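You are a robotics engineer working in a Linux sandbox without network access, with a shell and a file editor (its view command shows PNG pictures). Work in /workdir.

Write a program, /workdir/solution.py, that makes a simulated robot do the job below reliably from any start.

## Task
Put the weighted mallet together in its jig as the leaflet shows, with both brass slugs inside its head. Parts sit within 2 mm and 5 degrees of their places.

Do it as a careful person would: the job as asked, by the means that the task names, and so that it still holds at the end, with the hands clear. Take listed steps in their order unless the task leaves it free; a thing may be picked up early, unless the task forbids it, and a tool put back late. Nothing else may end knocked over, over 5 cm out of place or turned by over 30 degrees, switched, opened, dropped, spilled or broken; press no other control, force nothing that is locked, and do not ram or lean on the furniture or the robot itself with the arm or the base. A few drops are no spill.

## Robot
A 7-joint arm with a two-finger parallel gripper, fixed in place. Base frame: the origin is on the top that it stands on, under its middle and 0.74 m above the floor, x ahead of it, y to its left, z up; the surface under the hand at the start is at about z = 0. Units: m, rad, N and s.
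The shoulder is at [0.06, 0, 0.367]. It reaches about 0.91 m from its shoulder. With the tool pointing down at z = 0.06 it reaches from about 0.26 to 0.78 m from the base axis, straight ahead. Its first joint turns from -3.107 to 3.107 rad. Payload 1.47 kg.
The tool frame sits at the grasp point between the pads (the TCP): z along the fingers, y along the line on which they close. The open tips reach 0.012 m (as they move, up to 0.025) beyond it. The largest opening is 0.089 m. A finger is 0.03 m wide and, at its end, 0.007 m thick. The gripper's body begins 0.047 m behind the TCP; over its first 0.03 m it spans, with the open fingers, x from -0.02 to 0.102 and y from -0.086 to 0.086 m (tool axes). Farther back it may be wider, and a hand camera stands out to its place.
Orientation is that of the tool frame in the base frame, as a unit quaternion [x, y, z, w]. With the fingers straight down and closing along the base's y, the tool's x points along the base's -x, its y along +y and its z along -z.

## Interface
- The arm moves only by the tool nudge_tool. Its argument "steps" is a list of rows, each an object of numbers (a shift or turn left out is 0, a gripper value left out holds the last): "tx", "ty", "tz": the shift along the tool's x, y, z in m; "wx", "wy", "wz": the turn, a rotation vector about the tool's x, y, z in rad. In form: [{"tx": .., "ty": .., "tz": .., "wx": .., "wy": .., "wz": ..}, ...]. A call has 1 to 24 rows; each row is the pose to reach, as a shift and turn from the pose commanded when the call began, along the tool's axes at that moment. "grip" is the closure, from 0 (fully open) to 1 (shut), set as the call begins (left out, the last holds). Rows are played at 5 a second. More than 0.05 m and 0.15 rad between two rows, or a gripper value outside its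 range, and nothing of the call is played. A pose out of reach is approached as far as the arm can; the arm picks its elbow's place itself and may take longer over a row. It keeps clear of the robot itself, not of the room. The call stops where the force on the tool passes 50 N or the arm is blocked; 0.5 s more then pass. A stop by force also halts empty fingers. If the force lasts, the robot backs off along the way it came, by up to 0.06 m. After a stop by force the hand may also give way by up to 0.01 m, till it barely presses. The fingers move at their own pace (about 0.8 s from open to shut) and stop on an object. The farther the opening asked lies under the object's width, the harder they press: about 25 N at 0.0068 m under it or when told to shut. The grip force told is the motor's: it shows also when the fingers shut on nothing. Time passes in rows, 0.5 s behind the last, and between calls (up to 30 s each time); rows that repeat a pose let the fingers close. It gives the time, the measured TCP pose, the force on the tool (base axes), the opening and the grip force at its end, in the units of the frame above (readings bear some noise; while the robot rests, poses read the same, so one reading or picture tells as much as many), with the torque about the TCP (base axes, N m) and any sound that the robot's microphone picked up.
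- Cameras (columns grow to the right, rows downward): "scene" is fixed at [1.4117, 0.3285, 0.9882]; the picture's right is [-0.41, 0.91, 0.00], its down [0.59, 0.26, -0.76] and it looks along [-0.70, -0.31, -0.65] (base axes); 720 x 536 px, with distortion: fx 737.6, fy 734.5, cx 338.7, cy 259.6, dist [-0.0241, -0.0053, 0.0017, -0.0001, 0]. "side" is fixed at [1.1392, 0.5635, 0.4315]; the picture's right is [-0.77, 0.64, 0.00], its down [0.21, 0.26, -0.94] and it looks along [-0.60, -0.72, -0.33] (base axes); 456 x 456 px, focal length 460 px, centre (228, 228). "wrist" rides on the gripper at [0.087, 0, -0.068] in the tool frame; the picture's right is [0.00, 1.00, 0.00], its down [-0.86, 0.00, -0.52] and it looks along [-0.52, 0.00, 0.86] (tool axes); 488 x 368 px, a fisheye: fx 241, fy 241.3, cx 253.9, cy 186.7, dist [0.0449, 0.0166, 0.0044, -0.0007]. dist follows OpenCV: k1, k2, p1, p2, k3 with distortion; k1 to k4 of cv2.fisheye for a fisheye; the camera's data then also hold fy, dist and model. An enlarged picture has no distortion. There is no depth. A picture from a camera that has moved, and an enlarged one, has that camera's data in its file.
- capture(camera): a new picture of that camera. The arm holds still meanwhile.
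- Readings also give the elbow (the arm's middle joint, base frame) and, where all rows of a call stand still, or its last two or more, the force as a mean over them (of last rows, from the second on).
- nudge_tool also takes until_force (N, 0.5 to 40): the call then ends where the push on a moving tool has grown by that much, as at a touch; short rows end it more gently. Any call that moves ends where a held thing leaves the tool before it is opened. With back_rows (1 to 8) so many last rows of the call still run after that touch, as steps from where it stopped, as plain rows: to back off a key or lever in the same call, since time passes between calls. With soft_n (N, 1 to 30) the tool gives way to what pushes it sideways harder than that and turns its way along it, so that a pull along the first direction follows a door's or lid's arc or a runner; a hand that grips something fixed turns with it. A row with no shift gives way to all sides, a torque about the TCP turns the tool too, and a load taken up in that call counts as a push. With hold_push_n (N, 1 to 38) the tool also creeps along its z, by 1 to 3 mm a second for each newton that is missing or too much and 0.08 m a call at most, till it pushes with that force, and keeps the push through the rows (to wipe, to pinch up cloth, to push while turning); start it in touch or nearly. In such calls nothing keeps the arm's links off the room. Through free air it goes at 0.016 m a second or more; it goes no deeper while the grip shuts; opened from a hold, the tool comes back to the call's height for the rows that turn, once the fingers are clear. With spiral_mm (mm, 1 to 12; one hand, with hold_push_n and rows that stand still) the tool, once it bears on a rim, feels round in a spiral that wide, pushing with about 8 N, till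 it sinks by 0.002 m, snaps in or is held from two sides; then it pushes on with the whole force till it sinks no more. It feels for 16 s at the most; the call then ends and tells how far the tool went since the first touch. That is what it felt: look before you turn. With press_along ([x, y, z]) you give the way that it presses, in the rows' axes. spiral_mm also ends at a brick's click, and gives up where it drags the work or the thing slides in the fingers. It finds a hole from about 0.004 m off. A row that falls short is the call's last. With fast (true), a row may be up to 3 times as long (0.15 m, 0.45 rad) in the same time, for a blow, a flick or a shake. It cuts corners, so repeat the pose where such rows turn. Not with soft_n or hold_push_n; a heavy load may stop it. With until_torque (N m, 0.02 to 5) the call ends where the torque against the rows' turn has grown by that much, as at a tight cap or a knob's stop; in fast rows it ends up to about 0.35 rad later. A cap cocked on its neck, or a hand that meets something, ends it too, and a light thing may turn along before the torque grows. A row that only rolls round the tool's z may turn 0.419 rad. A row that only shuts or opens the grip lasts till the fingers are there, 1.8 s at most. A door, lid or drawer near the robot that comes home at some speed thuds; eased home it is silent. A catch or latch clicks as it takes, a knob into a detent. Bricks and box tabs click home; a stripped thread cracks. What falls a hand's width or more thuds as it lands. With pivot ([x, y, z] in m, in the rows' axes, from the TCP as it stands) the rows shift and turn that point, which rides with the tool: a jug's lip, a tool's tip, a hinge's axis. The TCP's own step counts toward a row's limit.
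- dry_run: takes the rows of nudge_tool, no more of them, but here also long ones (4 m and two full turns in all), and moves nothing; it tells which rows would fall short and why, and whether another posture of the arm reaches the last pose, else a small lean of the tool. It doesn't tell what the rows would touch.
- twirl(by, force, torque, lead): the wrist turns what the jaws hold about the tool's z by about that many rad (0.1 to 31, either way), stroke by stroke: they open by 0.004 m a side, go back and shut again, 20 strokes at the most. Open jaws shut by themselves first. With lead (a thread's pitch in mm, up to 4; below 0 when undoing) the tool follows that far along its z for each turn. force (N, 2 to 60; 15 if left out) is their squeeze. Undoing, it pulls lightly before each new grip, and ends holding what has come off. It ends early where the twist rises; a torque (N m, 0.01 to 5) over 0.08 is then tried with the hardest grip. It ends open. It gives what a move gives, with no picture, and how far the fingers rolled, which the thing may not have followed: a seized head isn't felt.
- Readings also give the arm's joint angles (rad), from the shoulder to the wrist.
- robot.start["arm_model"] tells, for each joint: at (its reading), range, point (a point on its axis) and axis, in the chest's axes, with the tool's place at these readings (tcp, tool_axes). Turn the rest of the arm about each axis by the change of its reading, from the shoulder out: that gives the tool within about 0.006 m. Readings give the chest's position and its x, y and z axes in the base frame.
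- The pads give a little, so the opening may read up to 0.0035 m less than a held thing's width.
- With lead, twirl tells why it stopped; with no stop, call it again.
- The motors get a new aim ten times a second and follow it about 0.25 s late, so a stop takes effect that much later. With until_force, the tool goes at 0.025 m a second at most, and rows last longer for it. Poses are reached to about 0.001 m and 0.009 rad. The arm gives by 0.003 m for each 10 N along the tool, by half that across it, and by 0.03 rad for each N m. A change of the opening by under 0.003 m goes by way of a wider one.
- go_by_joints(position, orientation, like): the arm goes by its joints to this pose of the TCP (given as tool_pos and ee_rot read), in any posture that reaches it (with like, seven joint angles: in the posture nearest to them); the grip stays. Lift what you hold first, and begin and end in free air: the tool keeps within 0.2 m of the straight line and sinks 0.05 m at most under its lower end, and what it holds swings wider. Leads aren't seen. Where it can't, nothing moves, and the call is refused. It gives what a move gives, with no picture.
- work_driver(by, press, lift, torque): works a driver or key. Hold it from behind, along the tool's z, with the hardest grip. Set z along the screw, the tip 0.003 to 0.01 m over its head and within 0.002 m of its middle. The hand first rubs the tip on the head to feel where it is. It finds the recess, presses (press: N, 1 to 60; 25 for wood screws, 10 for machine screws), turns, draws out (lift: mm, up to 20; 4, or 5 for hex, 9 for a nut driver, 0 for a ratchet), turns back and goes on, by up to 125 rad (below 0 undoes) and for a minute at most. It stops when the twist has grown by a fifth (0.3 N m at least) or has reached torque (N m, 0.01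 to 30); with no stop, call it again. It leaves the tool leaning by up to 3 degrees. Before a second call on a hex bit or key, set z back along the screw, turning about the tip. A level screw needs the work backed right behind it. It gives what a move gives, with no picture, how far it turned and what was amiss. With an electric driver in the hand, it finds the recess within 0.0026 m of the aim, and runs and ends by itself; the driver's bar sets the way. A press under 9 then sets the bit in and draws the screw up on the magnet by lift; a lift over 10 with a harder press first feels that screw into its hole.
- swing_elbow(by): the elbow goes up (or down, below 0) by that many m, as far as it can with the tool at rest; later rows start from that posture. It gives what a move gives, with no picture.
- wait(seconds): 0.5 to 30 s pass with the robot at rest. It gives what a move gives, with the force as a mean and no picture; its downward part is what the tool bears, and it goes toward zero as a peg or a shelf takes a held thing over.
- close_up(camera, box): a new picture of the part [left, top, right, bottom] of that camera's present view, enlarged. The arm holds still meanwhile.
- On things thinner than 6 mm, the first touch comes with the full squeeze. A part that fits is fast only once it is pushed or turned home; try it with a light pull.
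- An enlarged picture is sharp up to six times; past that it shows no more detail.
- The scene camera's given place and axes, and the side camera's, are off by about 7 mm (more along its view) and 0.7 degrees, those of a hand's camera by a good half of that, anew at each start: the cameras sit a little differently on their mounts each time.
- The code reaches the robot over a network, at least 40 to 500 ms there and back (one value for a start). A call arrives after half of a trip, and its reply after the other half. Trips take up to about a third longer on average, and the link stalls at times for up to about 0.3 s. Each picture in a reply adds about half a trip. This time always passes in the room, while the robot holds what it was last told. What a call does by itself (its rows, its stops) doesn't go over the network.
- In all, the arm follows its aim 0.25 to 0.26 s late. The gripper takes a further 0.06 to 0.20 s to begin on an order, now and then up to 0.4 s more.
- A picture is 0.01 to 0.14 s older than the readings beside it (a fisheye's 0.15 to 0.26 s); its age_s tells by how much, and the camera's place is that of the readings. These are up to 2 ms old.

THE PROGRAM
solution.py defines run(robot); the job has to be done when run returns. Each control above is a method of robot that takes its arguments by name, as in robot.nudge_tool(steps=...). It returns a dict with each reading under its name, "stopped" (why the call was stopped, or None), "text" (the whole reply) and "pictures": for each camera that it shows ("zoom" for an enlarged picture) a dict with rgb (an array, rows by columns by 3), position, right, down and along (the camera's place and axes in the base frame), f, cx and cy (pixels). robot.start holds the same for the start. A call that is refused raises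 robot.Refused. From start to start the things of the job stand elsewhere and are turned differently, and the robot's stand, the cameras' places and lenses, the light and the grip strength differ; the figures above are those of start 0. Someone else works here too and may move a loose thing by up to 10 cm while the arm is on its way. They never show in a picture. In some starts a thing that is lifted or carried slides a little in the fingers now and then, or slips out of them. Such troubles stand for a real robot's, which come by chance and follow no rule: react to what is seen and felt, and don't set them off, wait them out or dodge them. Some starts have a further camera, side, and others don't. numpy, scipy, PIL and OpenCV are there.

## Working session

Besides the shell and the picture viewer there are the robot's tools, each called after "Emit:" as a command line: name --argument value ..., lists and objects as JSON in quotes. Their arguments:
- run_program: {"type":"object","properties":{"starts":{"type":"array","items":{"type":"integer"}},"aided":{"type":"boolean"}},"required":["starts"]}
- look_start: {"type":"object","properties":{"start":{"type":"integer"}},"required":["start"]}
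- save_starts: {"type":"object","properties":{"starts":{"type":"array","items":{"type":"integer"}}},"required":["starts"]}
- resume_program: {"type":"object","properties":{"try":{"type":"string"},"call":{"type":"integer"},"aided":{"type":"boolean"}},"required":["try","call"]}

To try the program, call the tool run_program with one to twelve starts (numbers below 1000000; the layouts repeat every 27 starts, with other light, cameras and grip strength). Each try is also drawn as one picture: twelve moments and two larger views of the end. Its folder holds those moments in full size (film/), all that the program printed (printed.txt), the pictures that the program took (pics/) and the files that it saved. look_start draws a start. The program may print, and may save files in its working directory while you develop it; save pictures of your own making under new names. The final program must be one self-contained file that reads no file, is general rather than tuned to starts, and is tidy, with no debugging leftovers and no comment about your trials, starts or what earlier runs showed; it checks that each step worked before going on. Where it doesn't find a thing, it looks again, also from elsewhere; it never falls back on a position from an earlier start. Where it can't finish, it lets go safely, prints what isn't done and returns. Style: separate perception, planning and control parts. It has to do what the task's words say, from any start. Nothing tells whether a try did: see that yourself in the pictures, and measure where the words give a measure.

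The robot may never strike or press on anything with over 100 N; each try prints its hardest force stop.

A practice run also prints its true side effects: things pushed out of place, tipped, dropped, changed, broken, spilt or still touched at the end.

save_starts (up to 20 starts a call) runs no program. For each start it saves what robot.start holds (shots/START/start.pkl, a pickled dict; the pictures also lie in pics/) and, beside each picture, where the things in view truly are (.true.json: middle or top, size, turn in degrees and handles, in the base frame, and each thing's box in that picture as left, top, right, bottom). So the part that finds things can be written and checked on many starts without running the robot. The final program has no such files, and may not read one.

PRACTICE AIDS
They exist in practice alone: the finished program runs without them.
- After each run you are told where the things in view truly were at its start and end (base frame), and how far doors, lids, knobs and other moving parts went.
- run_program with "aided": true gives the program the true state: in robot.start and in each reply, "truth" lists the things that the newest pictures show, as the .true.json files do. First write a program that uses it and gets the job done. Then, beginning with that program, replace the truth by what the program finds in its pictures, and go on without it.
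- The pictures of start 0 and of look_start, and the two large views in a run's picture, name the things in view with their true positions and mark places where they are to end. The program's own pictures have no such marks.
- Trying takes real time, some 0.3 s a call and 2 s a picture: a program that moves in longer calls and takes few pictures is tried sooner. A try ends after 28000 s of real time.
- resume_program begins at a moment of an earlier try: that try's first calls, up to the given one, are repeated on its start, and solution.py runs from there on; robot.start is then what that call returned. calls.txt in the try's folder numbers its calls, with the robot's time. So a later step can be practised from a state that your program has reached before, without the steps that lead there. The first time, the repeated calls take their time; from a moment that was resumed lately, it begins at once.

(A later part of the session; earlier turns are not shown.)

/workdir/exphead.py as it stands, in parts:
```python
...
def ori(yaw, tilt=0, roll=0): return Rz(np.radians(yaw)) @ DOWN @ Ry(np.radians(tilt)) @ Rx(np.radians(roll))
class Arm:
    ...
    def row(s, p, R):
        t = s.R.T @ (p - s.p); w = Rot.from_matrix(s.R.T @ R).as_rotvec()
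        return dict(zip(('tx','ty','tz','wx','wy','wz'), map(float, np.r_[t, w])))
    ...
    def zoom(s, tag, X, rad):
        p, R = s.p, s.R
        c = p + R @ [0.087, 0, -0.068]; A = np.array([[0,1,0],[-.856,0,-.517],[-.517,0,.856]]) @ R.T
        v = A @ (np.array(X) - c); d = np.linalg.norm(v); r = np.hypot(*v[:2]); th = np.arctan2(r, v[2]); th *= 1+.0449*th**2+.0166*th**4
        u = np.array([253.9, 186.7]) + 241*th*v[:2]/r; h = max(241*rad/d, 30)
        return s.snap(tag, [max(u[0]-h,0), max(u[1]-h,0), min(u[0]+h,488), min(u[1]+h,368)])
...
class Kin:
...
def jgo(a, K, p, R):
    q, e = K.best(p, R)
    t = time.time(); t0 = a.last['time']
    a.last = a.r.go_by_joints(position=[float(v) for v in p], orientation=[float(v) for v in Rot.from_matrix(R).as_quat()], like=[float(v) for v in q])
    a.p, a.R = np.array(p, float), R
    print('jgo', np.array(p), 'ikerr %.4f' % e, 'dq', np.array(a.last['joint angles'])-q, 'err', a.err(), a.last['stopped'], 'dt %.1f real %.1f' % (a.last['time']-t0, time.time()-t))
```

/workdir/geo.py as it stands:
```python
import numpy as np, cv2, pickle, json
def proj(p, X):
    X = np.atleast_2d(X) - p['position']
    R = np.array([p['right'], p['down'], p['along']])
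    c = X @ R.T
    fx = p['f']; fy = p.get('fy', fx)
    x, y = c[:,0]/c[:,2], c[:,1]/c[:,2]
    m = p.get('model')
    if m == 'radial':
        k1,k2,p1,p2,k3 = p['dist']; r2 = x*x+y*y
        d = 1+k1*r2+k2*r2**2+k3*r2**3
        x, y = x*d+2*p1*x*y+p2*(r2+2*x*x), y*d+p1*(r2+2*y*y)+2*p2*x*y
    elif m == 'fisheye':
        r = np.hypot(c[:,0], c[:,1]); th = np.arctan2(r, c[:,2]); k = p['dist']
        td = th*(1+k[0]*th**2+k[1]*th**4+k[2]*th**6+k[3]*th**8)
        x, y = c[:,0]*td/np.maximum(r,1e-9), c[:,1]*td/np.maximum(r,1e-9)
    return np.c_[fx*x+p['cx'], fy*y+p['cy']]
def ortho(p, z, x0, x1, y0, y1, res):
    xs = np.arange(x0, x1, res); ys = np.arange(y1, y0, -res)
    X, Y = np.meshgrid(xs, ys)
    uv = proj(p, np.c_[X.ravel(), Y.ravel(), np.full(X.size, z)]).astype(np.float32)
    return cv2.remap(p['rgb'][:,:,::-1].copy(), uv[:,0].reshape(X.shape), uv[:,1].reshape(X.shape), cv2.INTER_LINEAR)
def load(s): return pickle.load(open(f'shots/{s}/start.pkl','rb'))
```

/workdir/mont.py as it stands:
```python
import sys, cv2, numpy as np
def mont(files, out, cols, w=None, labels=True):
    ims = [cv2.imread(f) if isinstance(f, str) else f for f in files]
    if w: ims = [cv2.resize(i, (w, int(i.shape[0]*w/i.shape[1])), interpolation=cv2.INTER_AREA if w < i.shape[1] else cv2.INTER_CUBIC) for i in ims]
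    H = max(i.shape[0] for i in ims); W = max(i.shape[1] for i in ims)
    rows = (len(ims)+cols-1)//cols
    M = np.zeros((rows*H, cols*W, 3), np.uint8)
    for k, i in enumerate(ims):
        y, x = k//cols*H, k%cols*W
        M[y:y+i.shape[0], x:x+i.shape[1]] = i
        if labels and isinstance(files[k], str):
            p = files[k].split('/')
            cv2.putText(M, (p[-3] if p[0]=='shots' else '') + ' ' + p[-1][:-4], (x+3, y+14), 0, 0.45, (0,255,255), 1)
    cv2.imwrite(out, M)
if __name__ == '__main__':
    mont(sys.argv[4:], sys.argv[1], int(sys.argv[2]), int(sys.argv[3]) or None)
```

View /workdir/v/a.png

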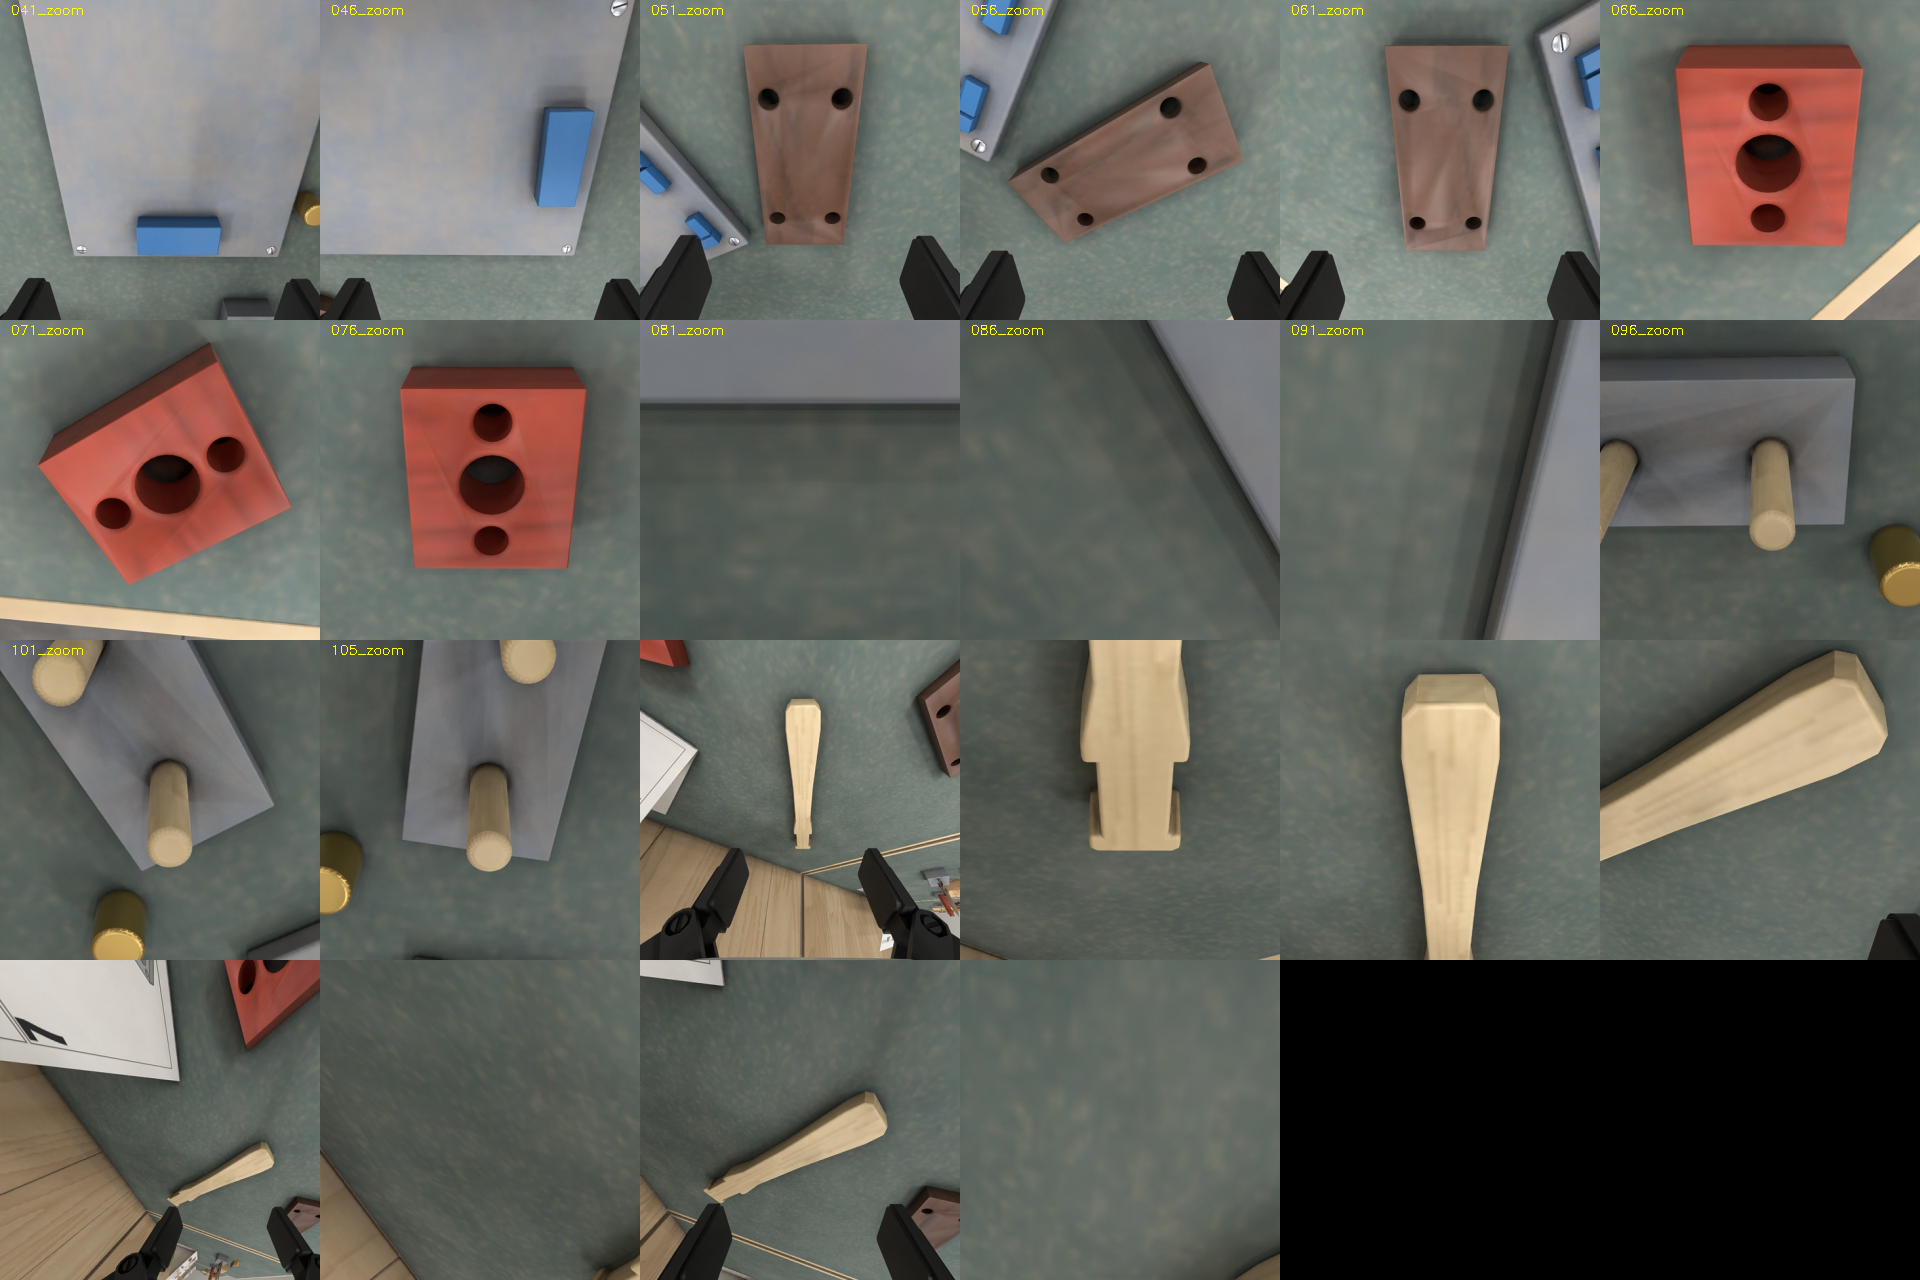

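View /workdir/v/b.png

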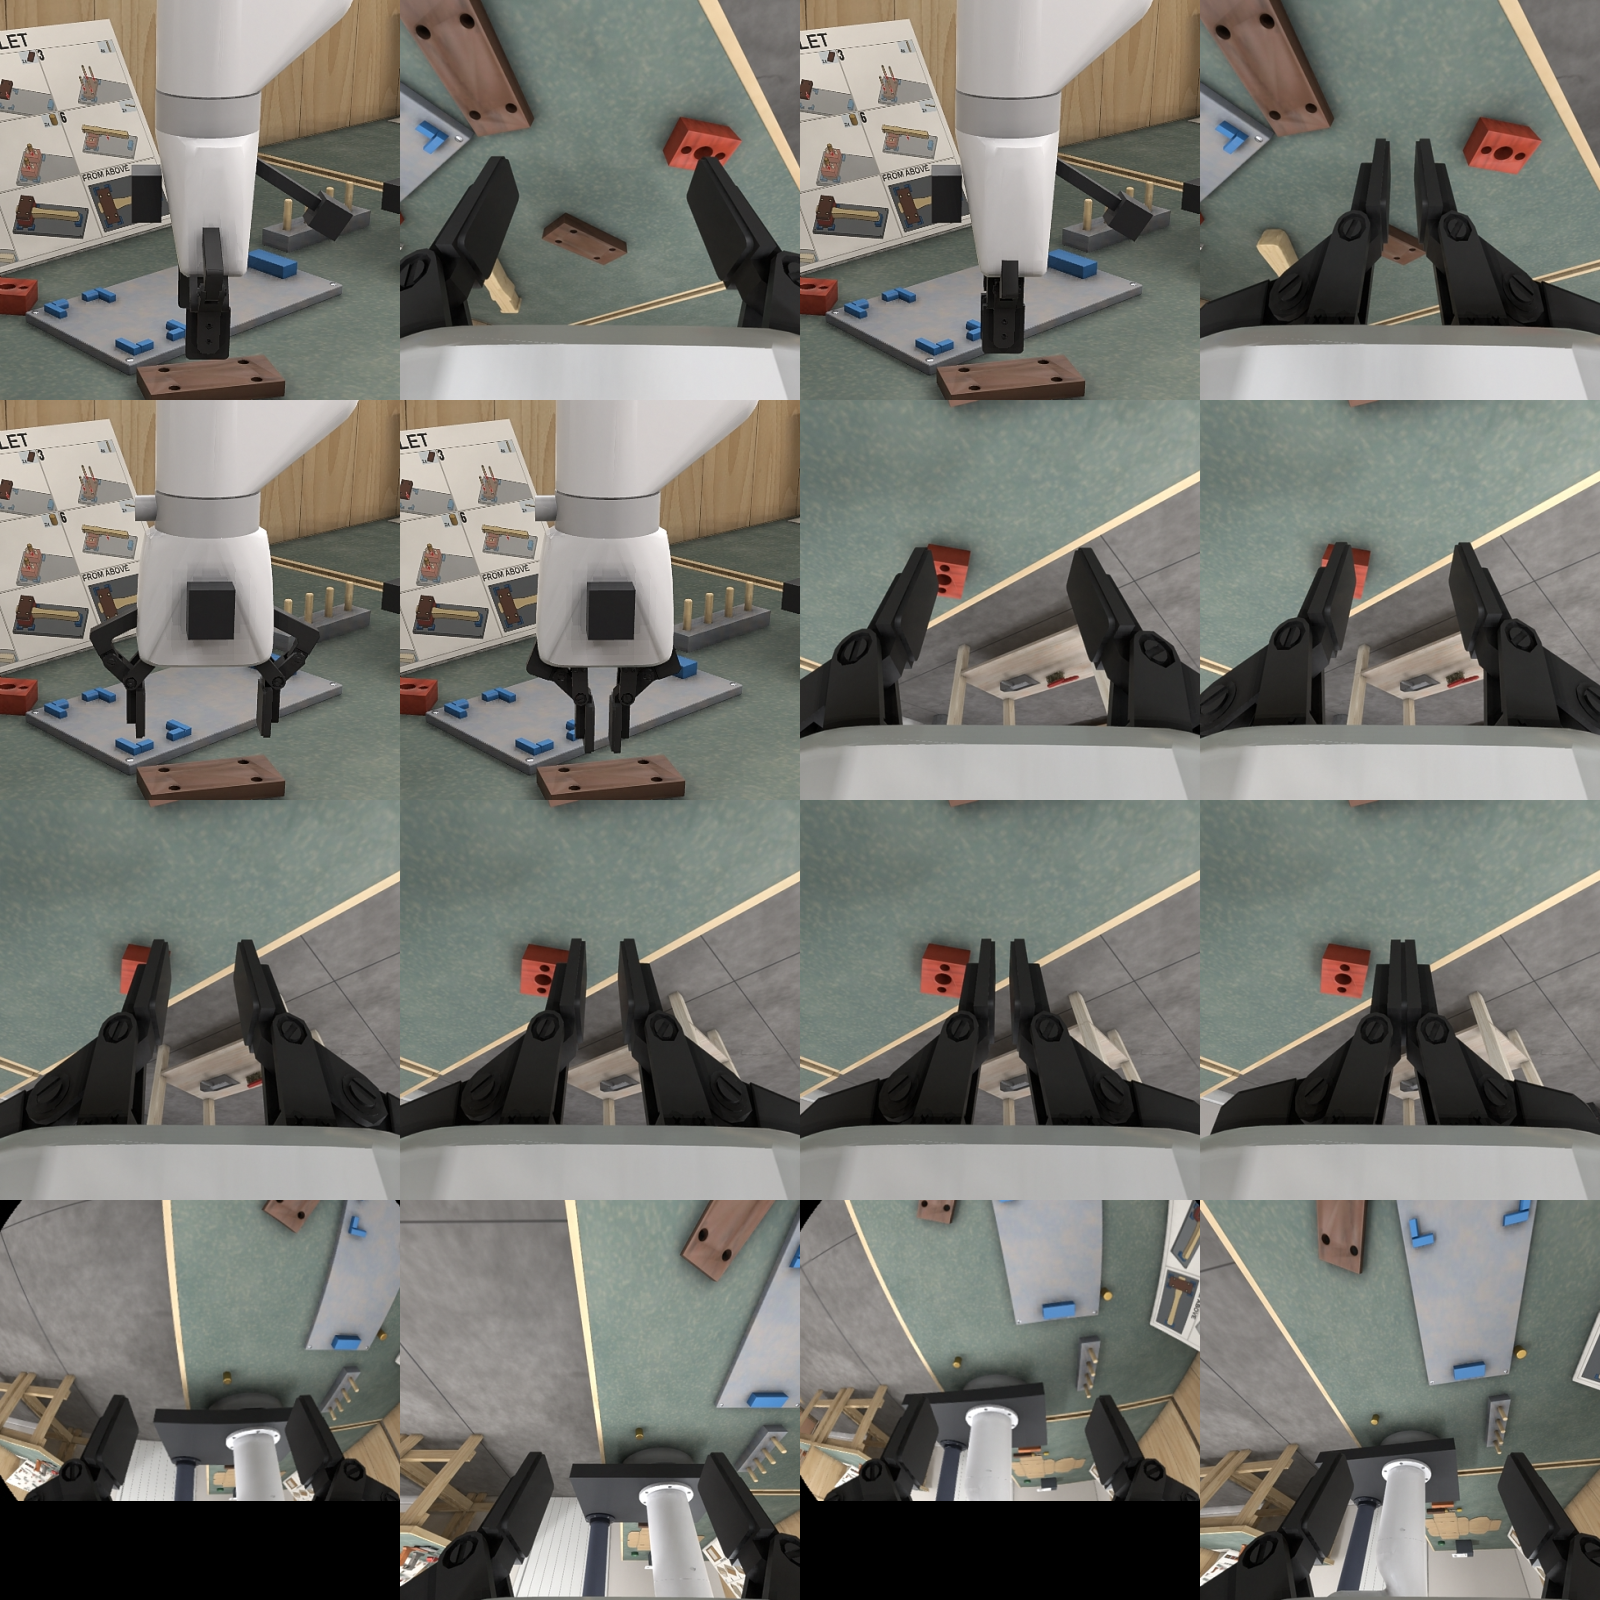

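```bash
cd /workdir && cat exphead.py > solution.py; cat >> solution.py <<'EOF'
def run(robot):
    a = Arm(robot); K = Kin(robot.start)
    out = []
    for cam, y0, z, azs, tilts in [(0, 0.0, 0.025, (-50, -20, 20, 50), (0, 20, 30, 40, 50, 60, 70)), (0, 0.08, 0.025, (-30, 0, 30, 60), (0, 30, 45, 60, 70)), (0, 0.08, 0.06, (-30, 0, 30), (0, 30, 45, 60, 70)),
                              (0, 0.08, 0.11, (-30, 30), (0, 30, 45, 60)), (0, 0.17, 0.05, (0, 60, 90), (0, 30, 45, 60)), (180, 0.0, 0.025, (-30, 0, 30), (0, 15, 30)), (180, 0.15, 0.05, (0, 30, 90), (0, 15, 30))]:
        for az in azs:
            R0 = ori(az + cam, 30 if cam == 0 else 0)
            jgo(a, K, [0.38, y0 + 0.15*np.sin(np.radians(az)), 0.2], R0)
            for tilt in tilts:
                R = ori(az + cam, tilt if cam == 0 else -tilt)
                xs = np.linspace(0.34, 0.11, 24)
                r = robot.dry_run(steps=[a.row(np.array([x, y0, z]), R) for x in xs])
                out.append((cam, y0, z, az, tilt, a.last['joint angles'], r['text']))
    pickle.dump(out, open('dry.pkl', 'wb'))
EOF
sed -i "s/^    print('jgo'/    0 and print('jgo'/" solution.py exphead.py
```

```text
(no output)
```

Emit:
run_program --starts '[0]'

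```text
start 0: the program ran to its end; ended at 117 s after 123 calls; force stops 0; side effects: none; picture: runs/008_start0/film.png
truly, at the start (base frame, m): mallet cheek middle [0.536, -0.022, 0.008], turned 62.0 degrees; mallet cheek middle [0.807, -0.136, 0.008], turned 98.0 degrees; mallet core middle [0.736, 0.088, 0.012], turned -143.0 degrees; brass slug middle [0.176, 0.063, 0.012], turned 96.0 degrees; mallet core middle [0.563, -0.31, 0.012], turned -51.0 degrees; brass slug middle [0.302, -0.272, 0.012], turned 56.0 degrees; maple dowel middle [0.172, -0.246, 0.033], turned -180.0 degrees; maple dowel middle [0.13, -0.246, 0.033], turned -180.0 degrees; maple dowel middle [0.088, -0.246, 0.033], turned -180.0 degrees; maple dowel middle [0.046, -0.247, 0.033], turned -180.0 degrees; mallet handle middle [0.789, -0.349, 0.012], turned 140.0 degrees; mallet leaflet middle [0.424, -0.49, 0.133], turned -178.0 degrees
truly, at the end (base frame, m): mallet cheek middle [0.536, -0.022, 0.008], turned 62.0 degrees; mallet cheek middle [0.807, -0.136, 0.008], turned 98.0 degrees; mallet core middle [0.736, 0.088, 0.012], turned -143.0 degrees; brass slug middle [0.176, 0.063, 0.012], turned 96.0 degrees; mallet core middle [0.563, -0.31, 0.012], turned -51.0 degrees; brass slug middle [0.302, -0.272, 0.012], turned 56.0 degrees; maple dowel middle [0.172, -0.246, 0.033], turned -180.0 degrees; maple dowel middle [0.13, -0.246, 0.033], turned -180.0 degrees; maple dowel middle [0.088, -0.246, 0.033], turned -180.0 degrees; maple dowel middle [0.046, -0.247, 0.033], turned -180.0 degrees; mallet handle middle [0.789, -0.349, 0.012], turned 140.0 degrees
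```

```bash
cd /workdir && python3 - <<'EOF'
import pickle, re
D = pickle.load(open('runs/008_start0/dry.pkl','rb'))
print(D[3][-1]); print(D[30][-1])
last=None
for cam,y0,z,az,tilt,q,t in D:
    m = re.search(r'rows? (\d+)', t); 
    x = 0.34-0.01*(int(m.group(1))-2) if m else 0.11
    why = re.search(r'row \d+: ([^;]*);', t); 
    k=(cam,y0,z,az)
    if k!=last: print('\n',k,end=' ')
    last=k
    w = why.group(1) if why else ''
    print(f"t{tilt}:{x:.2f}{'' if 'body' in w else '['+w+']'}{'*' if 'no clear' not in t and m else ''}", end=' ')
EOF
```

```text
would fall short: row 18, 19, 20, 21, 22, 23, 24 (row 18: the arm would meet the robot's body; short by 0.011 m and 0.0 rad; no clear posture reaches the last pose from here)
would fall short: row 21, 22, 23, 24 (row 21: the arm would meet the robot's body; short by 0.012 m and 0.0 rad; no clear posture reaches the last pose from here)

 (0, 0.0, 0.025, -50) t0:0.22 t20:0.20 t30:0.19 t40:0.18 t50:0.18 t60:0.17 t70:0.16 
 (0, 0.0, 0.025, -20) t0:0.24 t20:0.22 t30:0.20 t40:0.18 t50:0.16 t60:0.14 t70:0.14 
 (0, 0.0, 0.025, 20) t0:0.24 t20:0.22 t30:0.20 t40:0.18 t50:0.16 t60:0.14 t70:0.14 
 (0, 0.0, 0.025, 50) t0:0.22 t20:0.20 t30:0.19 t40:0.18 t50:0.18 t60:0.17 t70:0.16 
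 (0, 0.08, 0.025, -30) t0:0.24 t30:0.17 t45:0.15 t60:0.15 t70:0.15 
 (0, 0.08, 0.025, 0) t0:0.24 t30:0.14 t45:0.13 t60:0.13 t70:0.13 
 (0, 0.08, 0.025, 30) t0:0.24 t30:0.17 t45:0.15 t60:0.14 t70:0.13 
 (0, 0.08, 0.025, 60) t0:0.22 t30:0.20 t45:0.19 t60:0.18 t70:0.16 
 (0, 0.08, 0.06, -30) t0:0.20 t30:0.18 t45:0.18 t60:0.18 t70:0.18 
 (0, 0.08, 0.06, 0) t0:0.18 t30:0.17 t45:0.15 t60:0.16 t70:0.16 
 (0, 0.08, 0.06, 30) t0:0.23 t30:0.18 t45:0.18 t60:0.18 t70:0.18 
 (0, 0.08, 0.11, -30) t0:0.25 t30:0.18 t45:0.17 t60:0.17 
 (0, 0.08, 0.11, 30) t0:0.25[joint 4, 7 at its end (1 is at the shoulder)] t30:0.18 t45:0.17 t60:0.17 
 (0, 0.17, 0.05, 0) t0:0.17 t30:0.15 t45:0.14 t60:0.14 
 (0, 0.17, 0.05, 60) t0:0.21 t30:0.19 t45:0.19 t60:0.19 
 (0, 0.17, 0.05, 90) t0:0.22 t30:0.23 t45:0.23 t60:0.22 
 (180, 0.0, 0.025, -30) t0:0.20 t15:0.19 t30:0.17 
 (180, 0.0, 0.025, 0) t0:0.20 t15:0.18 t30:0.15 
 (180, 0.0, 0.025, 30) t0:0.20 t15:0.19 t30:0.17 
 (180, 0.15, 0.05, 0) t0:0.16 t15:0.15 t30:0.15 
 (180, 0.15, 0.05, 30) t0:0.19 t15:0.18 t30:0.17 
 (180, 0.15, 0.05, 90) t0:0.22 t15:0.22 t30:0.22 
```

```bash
cd /workdir && cat >> geo.py <<'EOF'
def loadpic(path):
    p = json.load(open(path[:-4]+'.json')); p = {k: (np.array(v) if isinstance(v, list) else v) for k, v in p.items()}
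    p['rgb'] = cv2.imread(path)[:,:,::-1].copy(); return p
def ortho2(p, c, yaw, z, x0, x1, y0, y1, res, grid=0.01):
    xs = np.arange(x0, x1, res); ys = np.arange(y1, y0, -res)
    X, Y = np.meshgrid(xs, ys); a = np.radians(yaw)
    W = np.c_[c[0]+np.cos(a)*X.ravel()-np.sin(a)*Y.ravel(), c[1]+np.sin(a)*X.ravel()+np.cos(a)*Y.ravel(), np.full(X.size, z)]
    uv = proj(p, W).astype(np.float32)
    im = cv2.remap(p['rgb'][:,:,::-1].copy(), uv[:,0].reshape(X.shape), uv[:,1].reshape(X.shape), cv2.INTER_CUBIC)
    ov = im.copy()
    for k in range(int(np.ceil(x0/grid)), int(x1/grid)+1):
        u = int(round((k*grid-x0)/res)); cv2.line(ov, (u,0), (u,len(ys)), (0,255,255) if k%5 else (0,0,255), 1)
    for k in range(int(np.ceil(y0/grid)), int(y1/grid)+1):
        v = int(round((y1-k*grid)/res)); cv2.line(ov, (0,v), (len(xs),v), (0,255,255) if k%5 else (0,0,255), 1)
    return cv2.addWeighted(im, .7, ov, .3, 0)
EOF
python3 - <<'EOF'
from geo import *
from mont import mont
import glob
f = sorted(glob.glob('runs/005_start0/pics/*zoom.png'))
print([x[-12:-9] for x in f])
mont(f[:16], 'v/a.png', 6, 300)
L = pickle.load(open('runs/007_start0/log.pkl','rb'))
ims = [ortho2(L[i]['pic'], [0.789,-0.349], 140, 0.023, -0.16, 0.16, -0.035, 0.035, 0.0002) for i in (0,1,2,3)]
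mont(ims, 'v/b.png', 1)
EOF
```

```text
['003', '005', '006', '007', '008', '014', '016', '017', '022', '024', '025', '026', '027', '032', '035', '036', '041', '046', '051', '056', '061', '066', '071', '076', '081', '086', '091', '096', '101', '105']
```

View /workdir/v/a.png

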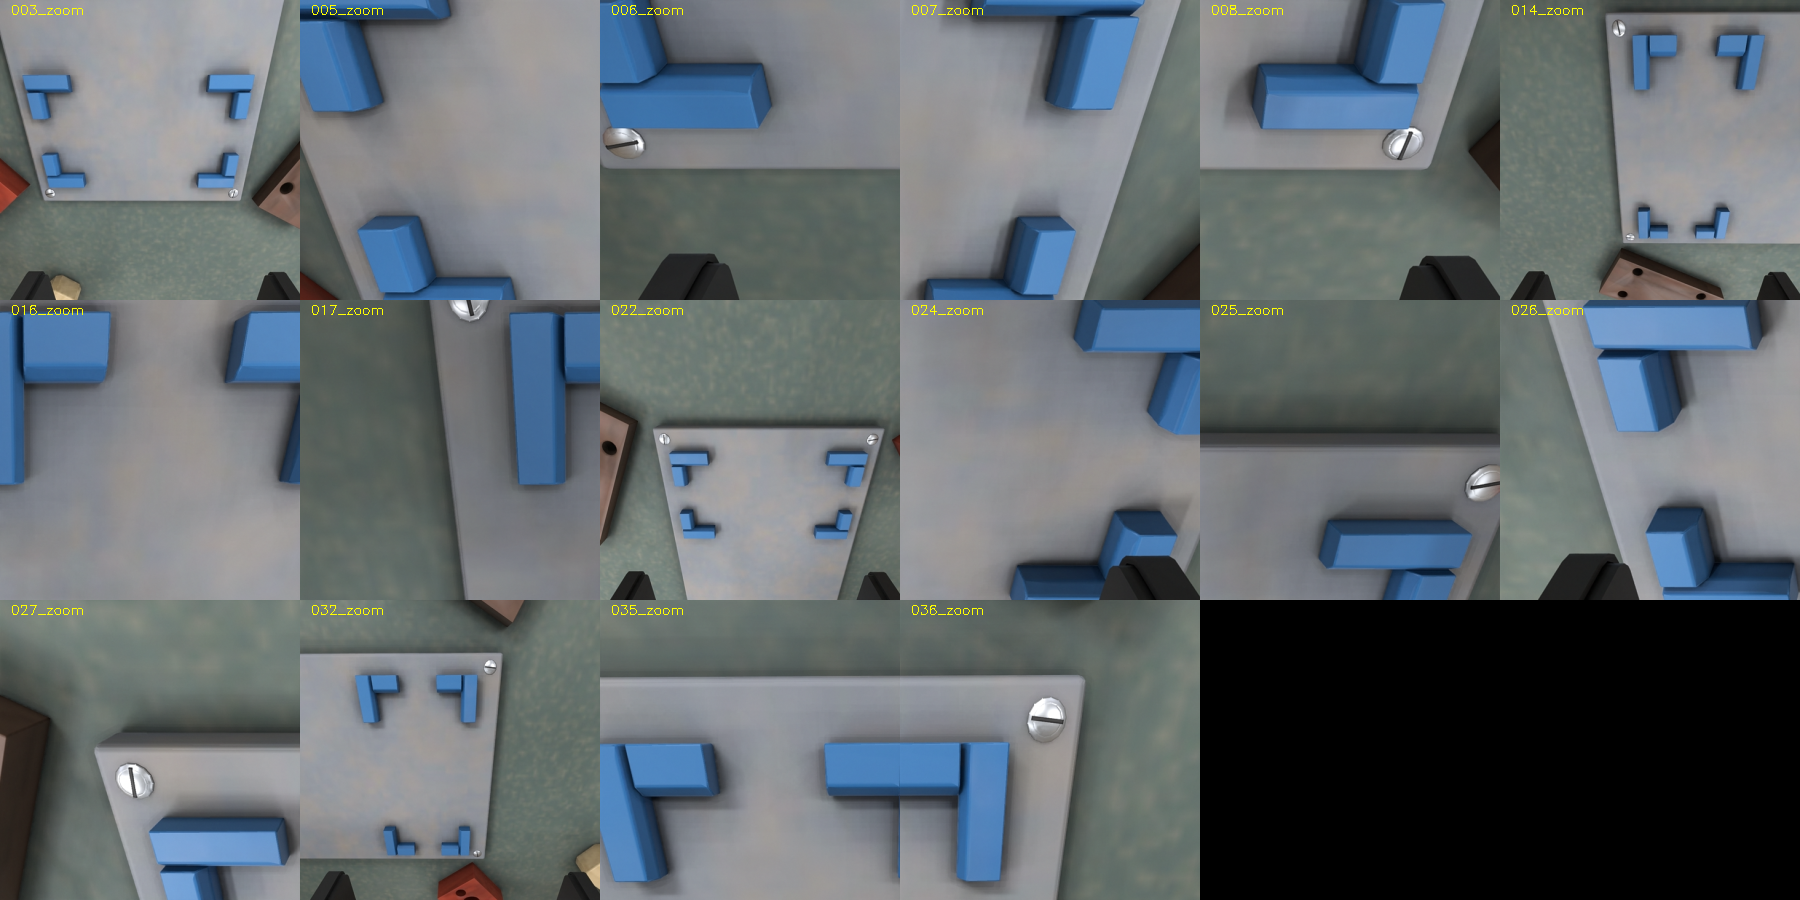

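View /workdir/v/b.png

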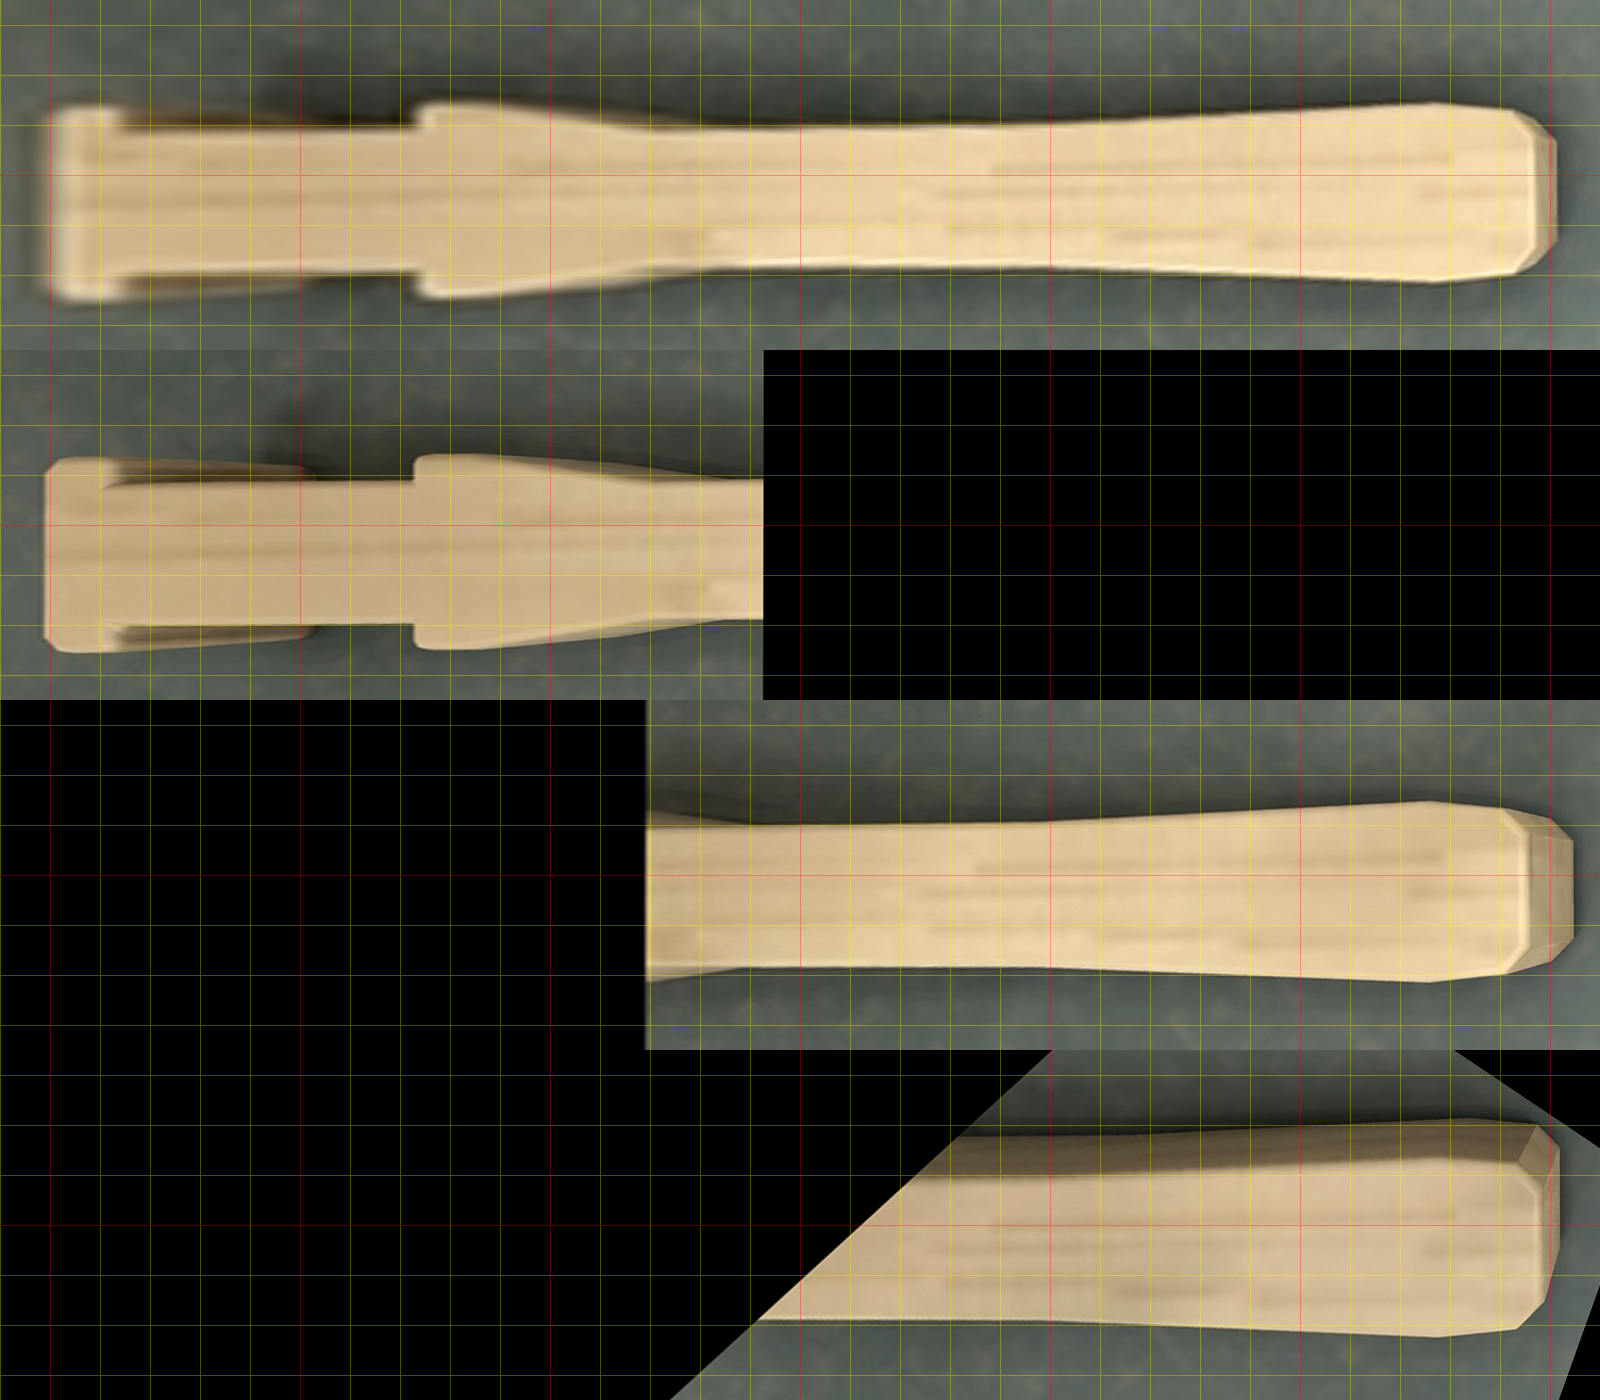

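```bash
cd /workdir && cat > colors.py <<'EOF'
from geo import *
import collections
np.set_printoptions(precision=2, suppress=True, linewidth=200)
D = collections.defaultdict(list); T = collections.defaultdict(list)
for s in range(20):
    st = load(s)
    for cam, p in st['pictures'].items():
        L = np.log(cv2.GaussianBlur(p['rgb'].astype(np.float32), (0,0), 0.7)+4)
        F = np.dstack([L[...,0]-L[...,1], L[...,2]-L[...,1], L.mean(2)])
        g = np.mgrid[0.2:0.8:0.01, -0.4:0.4:0.01].reshape(2,-1).T; g = np.c_[g, 0*g[:,0]]
        uv = proj(p, g).round().astype(int); h, w = L.shape[:2]
        ok = (uv[:,0]>=0)&(uv[:,0]<w)&(uv[:,1]>=0)&(uv[:,1]<h)
        f = F[uv[ok,1], uv[ok,0]]
        gr = -(2*f[:,0]+f[:,1]); f = f[(gr > np.percentile(gr, 70))]
        tab = np.median(f, 0); T[cam].append(tab)
        for t in json.load(open(f'shots/{s}/pics/000_{cam}.true.json'))['things']:
            l, tp, r, b = t['box']
            if l < 0 or tp < 0 or r >= w or b >= h or r-l < 3: continue
            f = F[tp:b, l:r].reshape(-1,3) - tab
            n = t['name'].split()[-1]
            k = f[:,0] if n in ('core','cheek') else f[:,0]-f[:,1]
            D[n].append(np.median(f[k > np.percentile(k, 80)], 0))
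        f = F.reshape(-1,3) - tab; k = f[:,1]-f[:,0]; m = k > 0.6
        if m.sum() > 50: D['blue'].append(np.median(f[m], 0))
for c in T: print(c, np.percentile(T[c], [0,50,100], axis=0).T.tolist().__repr__()[:0], np.percentile(T[c], [0,50,100], axis=0).T.ravel())
for n in D: print(n, len(D[n]), *np.percentile(D[n], [5,25,50,75,95], axis=0).T)
p = loadpic('runs/005_start0/pics/096_zoom.png')
L = np.log(p['rgb'].astype(float)+4); F = np.dstack([L[...,0]-L[...,1], L[...,2]-L[...,1], L.mean(2)])
tab = F[420:460,50:100].mean((0,1)); print('tab', tab)
for n,(u,v) in dict(dtop=(262,325), dside=(262,250), dlow=(262,200), rack=(150,200), rackside=(200,70), stop=(462,400), sside=(440,350), shadow=(200,45)).items(): print(n, F[v-3:v+3,u-3:u+3].mean((0,1))-tab)
p = loadpic('runs/005_start0/pics/003_zoom.png')
L = np.log(p['rgb'].astype(float)+4); F = np.dstack([L[...,0]-L[...,1], L[...,2]-L[...,1], L.mean(2)])
tab = F[380:420,200:300].mean((0,1)); print('jig', *np.percentile((F[20:300,150:320]-tab).reshape(-1,3), [1,50,99], axis=0).T, 'table', *np.percentile((F[340:480,150:380]-tab).reshape(-1,3), [1,50,99], axis=0).T, 'finger', F[470:480,40:60].mean((0,1))-tab)
EOF
python3 colors.py; python3 mont.py v/a.png 5 380 $(for i in 1 2 3 4 6 7 8 9 11 12 13 15 16 18 19; do echo shots/$i/pics/000_wrist.png; done)
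```

```text
Traceback (most recent call last):
  File "/workdir/colors.py", line 17, in <module>
    l, tp, r, b = t['box']
                  ~^^^^^^^
KeyError: 'box'
```

View /workdir/v/a.png

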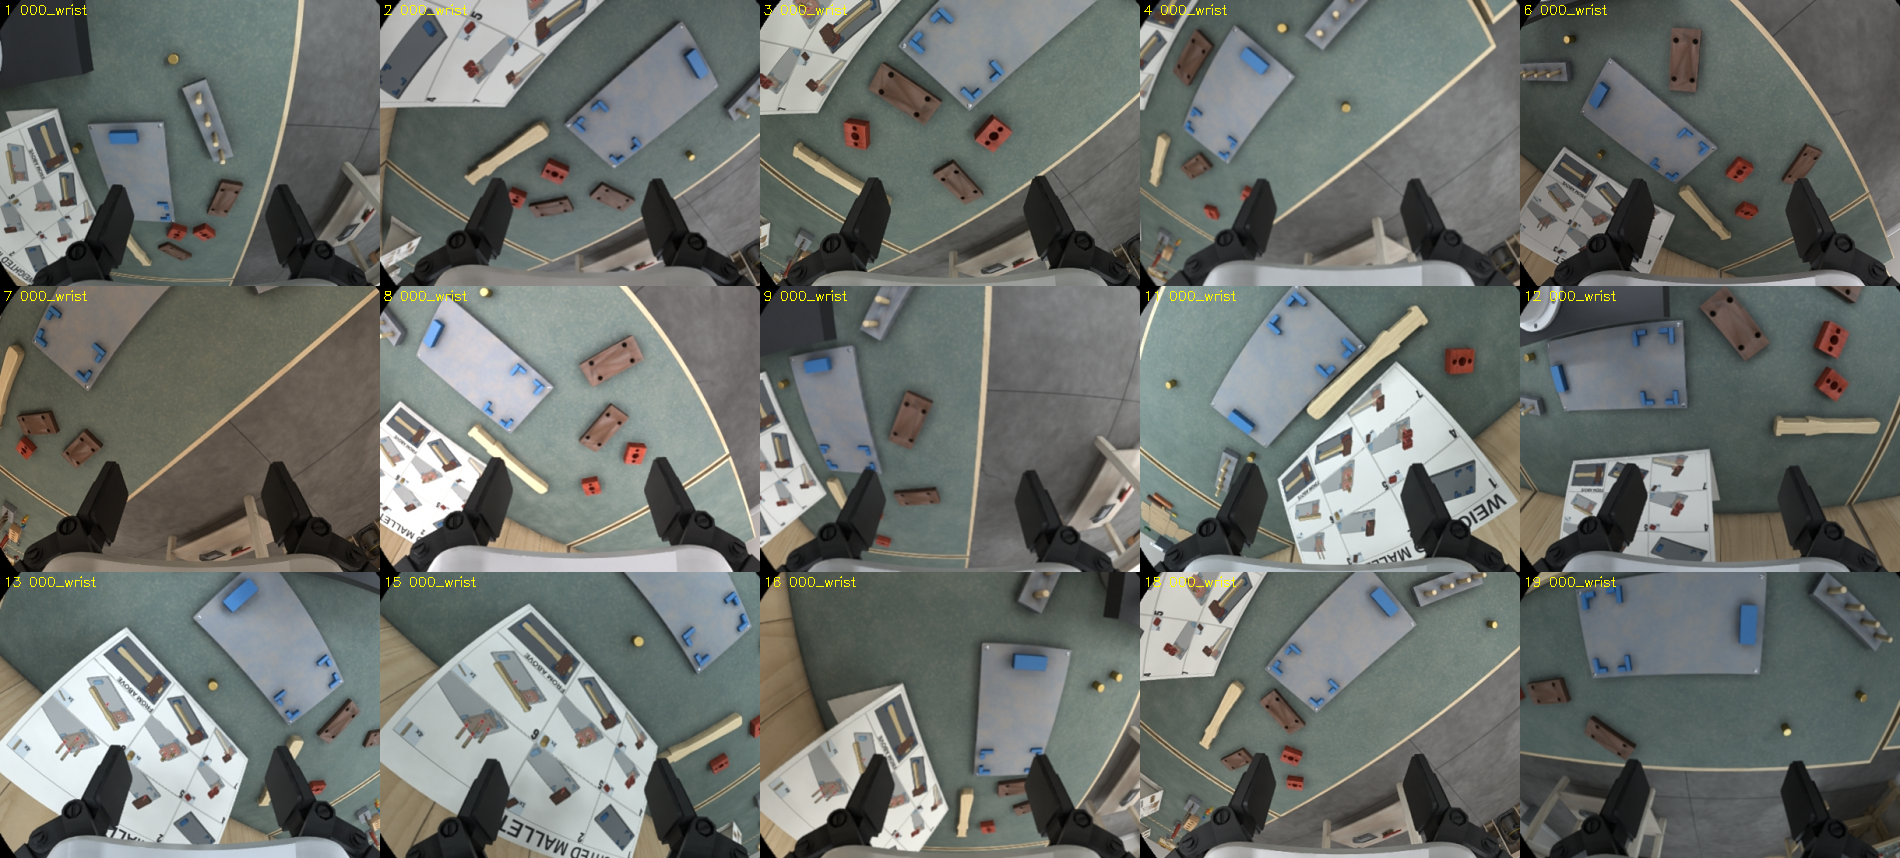

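```bash
cd /workdir && sed -i "s/            l, tp, r, b = t\['box'\]/            if 'box' not in t: continue\n            l, tp, r, b = t['box']/" colors.py && python3 colors.py; python3 - <<'EOF'
from geo import *
from mont import mont
f=['003','022','014','032']
ims=[ortho2(loadpic(f'runs/005_start0/pics/{n}_zoom.png'), [0.545,-0.165], 0, 0.017, -0.06, 0.06, -0.1, 0.1, 0.00025) for n in f]
mont(ims,'v/a.png',4)
EOF
```

```text
scene  [-0.18 -0.12 -0.06 -0.12 -0.05 -0.01  4.29  4.66  4.95]
wrist  [-0.16 -0.13 -0.02 -0.15 -0.04 -0.02  4.26  4.67  5.02]
side  [-0.15 -0.11 -0.04 -0.14 -0.06 -0.01  4.32  4.64  4.94]
cheek 111 [0.33 0.35 0.37 0.38 0.4 ] [-0.15 -0.13 -0.12 -0.1  -0.06] [-0.97 -0.67 -0.41 -0.27 -0.11]
core 111 [0.89 0.95 0.98 0.99 1.02] [-0.29 -0.27 -0.24 -0.22 -0.15] [-1.06 -0.92 -0.78 -0.68 -0.46]
slug 97 [0.21 0.23 0.24 0.27 0.28] [-0.62 -0.59 -0.56 -0.52 -0.46] [-0.87 -0.74 -0.67 -0.5   0.24]
dowel 179 [0.18 0.2  0.21 0.22 0.23] [-0.21 -0.19 -0.18 -0.17 -0.15] [-0.17  0.04  0.14  0.24  0.37]
handle 58 [0.19 0.21 0.22 0.22 0.24] [-0.2  -0.19 -0.18 -0.17 -0.15] [-0.17  0.13  0.34  0.48  0.6 ]
leaflet 20 [0.16 0.25 0.25 0.26 0.26] [-0.2  -0.19 -0.18 -0.17 -0.01] [-0.1   0.02  0.08  0.17  0.28]
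blue 60 [-0.46 -0.42 -0.39 -0.35 -0.32] [0.38 0.4  0.42 0.43 0.44] [-0.44 -0.29 -0.08  0.02  0.08]
rack 17 [0.12 0.13 0.13 0.16 0.18] [-0.12 -0.08 -0.05 -0.04 -0.01] [-0.19 -0.04  0.14  0.19  0.31]
tab [-0.06 -0.08  4.48]
dtop [ 0.19 -0.17  0.55]
dside [ 0.19 -0.2   0.36]
dlow [ 0.19 -0.18  0.25]
rack [0.09 0.07 0.11]
rackside [ 0.04  0.08 -0.18]
stop [ 0.3  -0.51  0.24]
sside [ 0.18 -0.55 -0.54]
shadow [-0.05  0.02 -0.41]
jig [0.07 0.1  0.13] [0.03 0.08 0.11] [0.28 0.34 0.37] table [-0.03  0.    0.05] [-0.03  0.    0.03] [-0.14  0.01  0.1 ] finger [ 0.1   0.06 -1.18]
```

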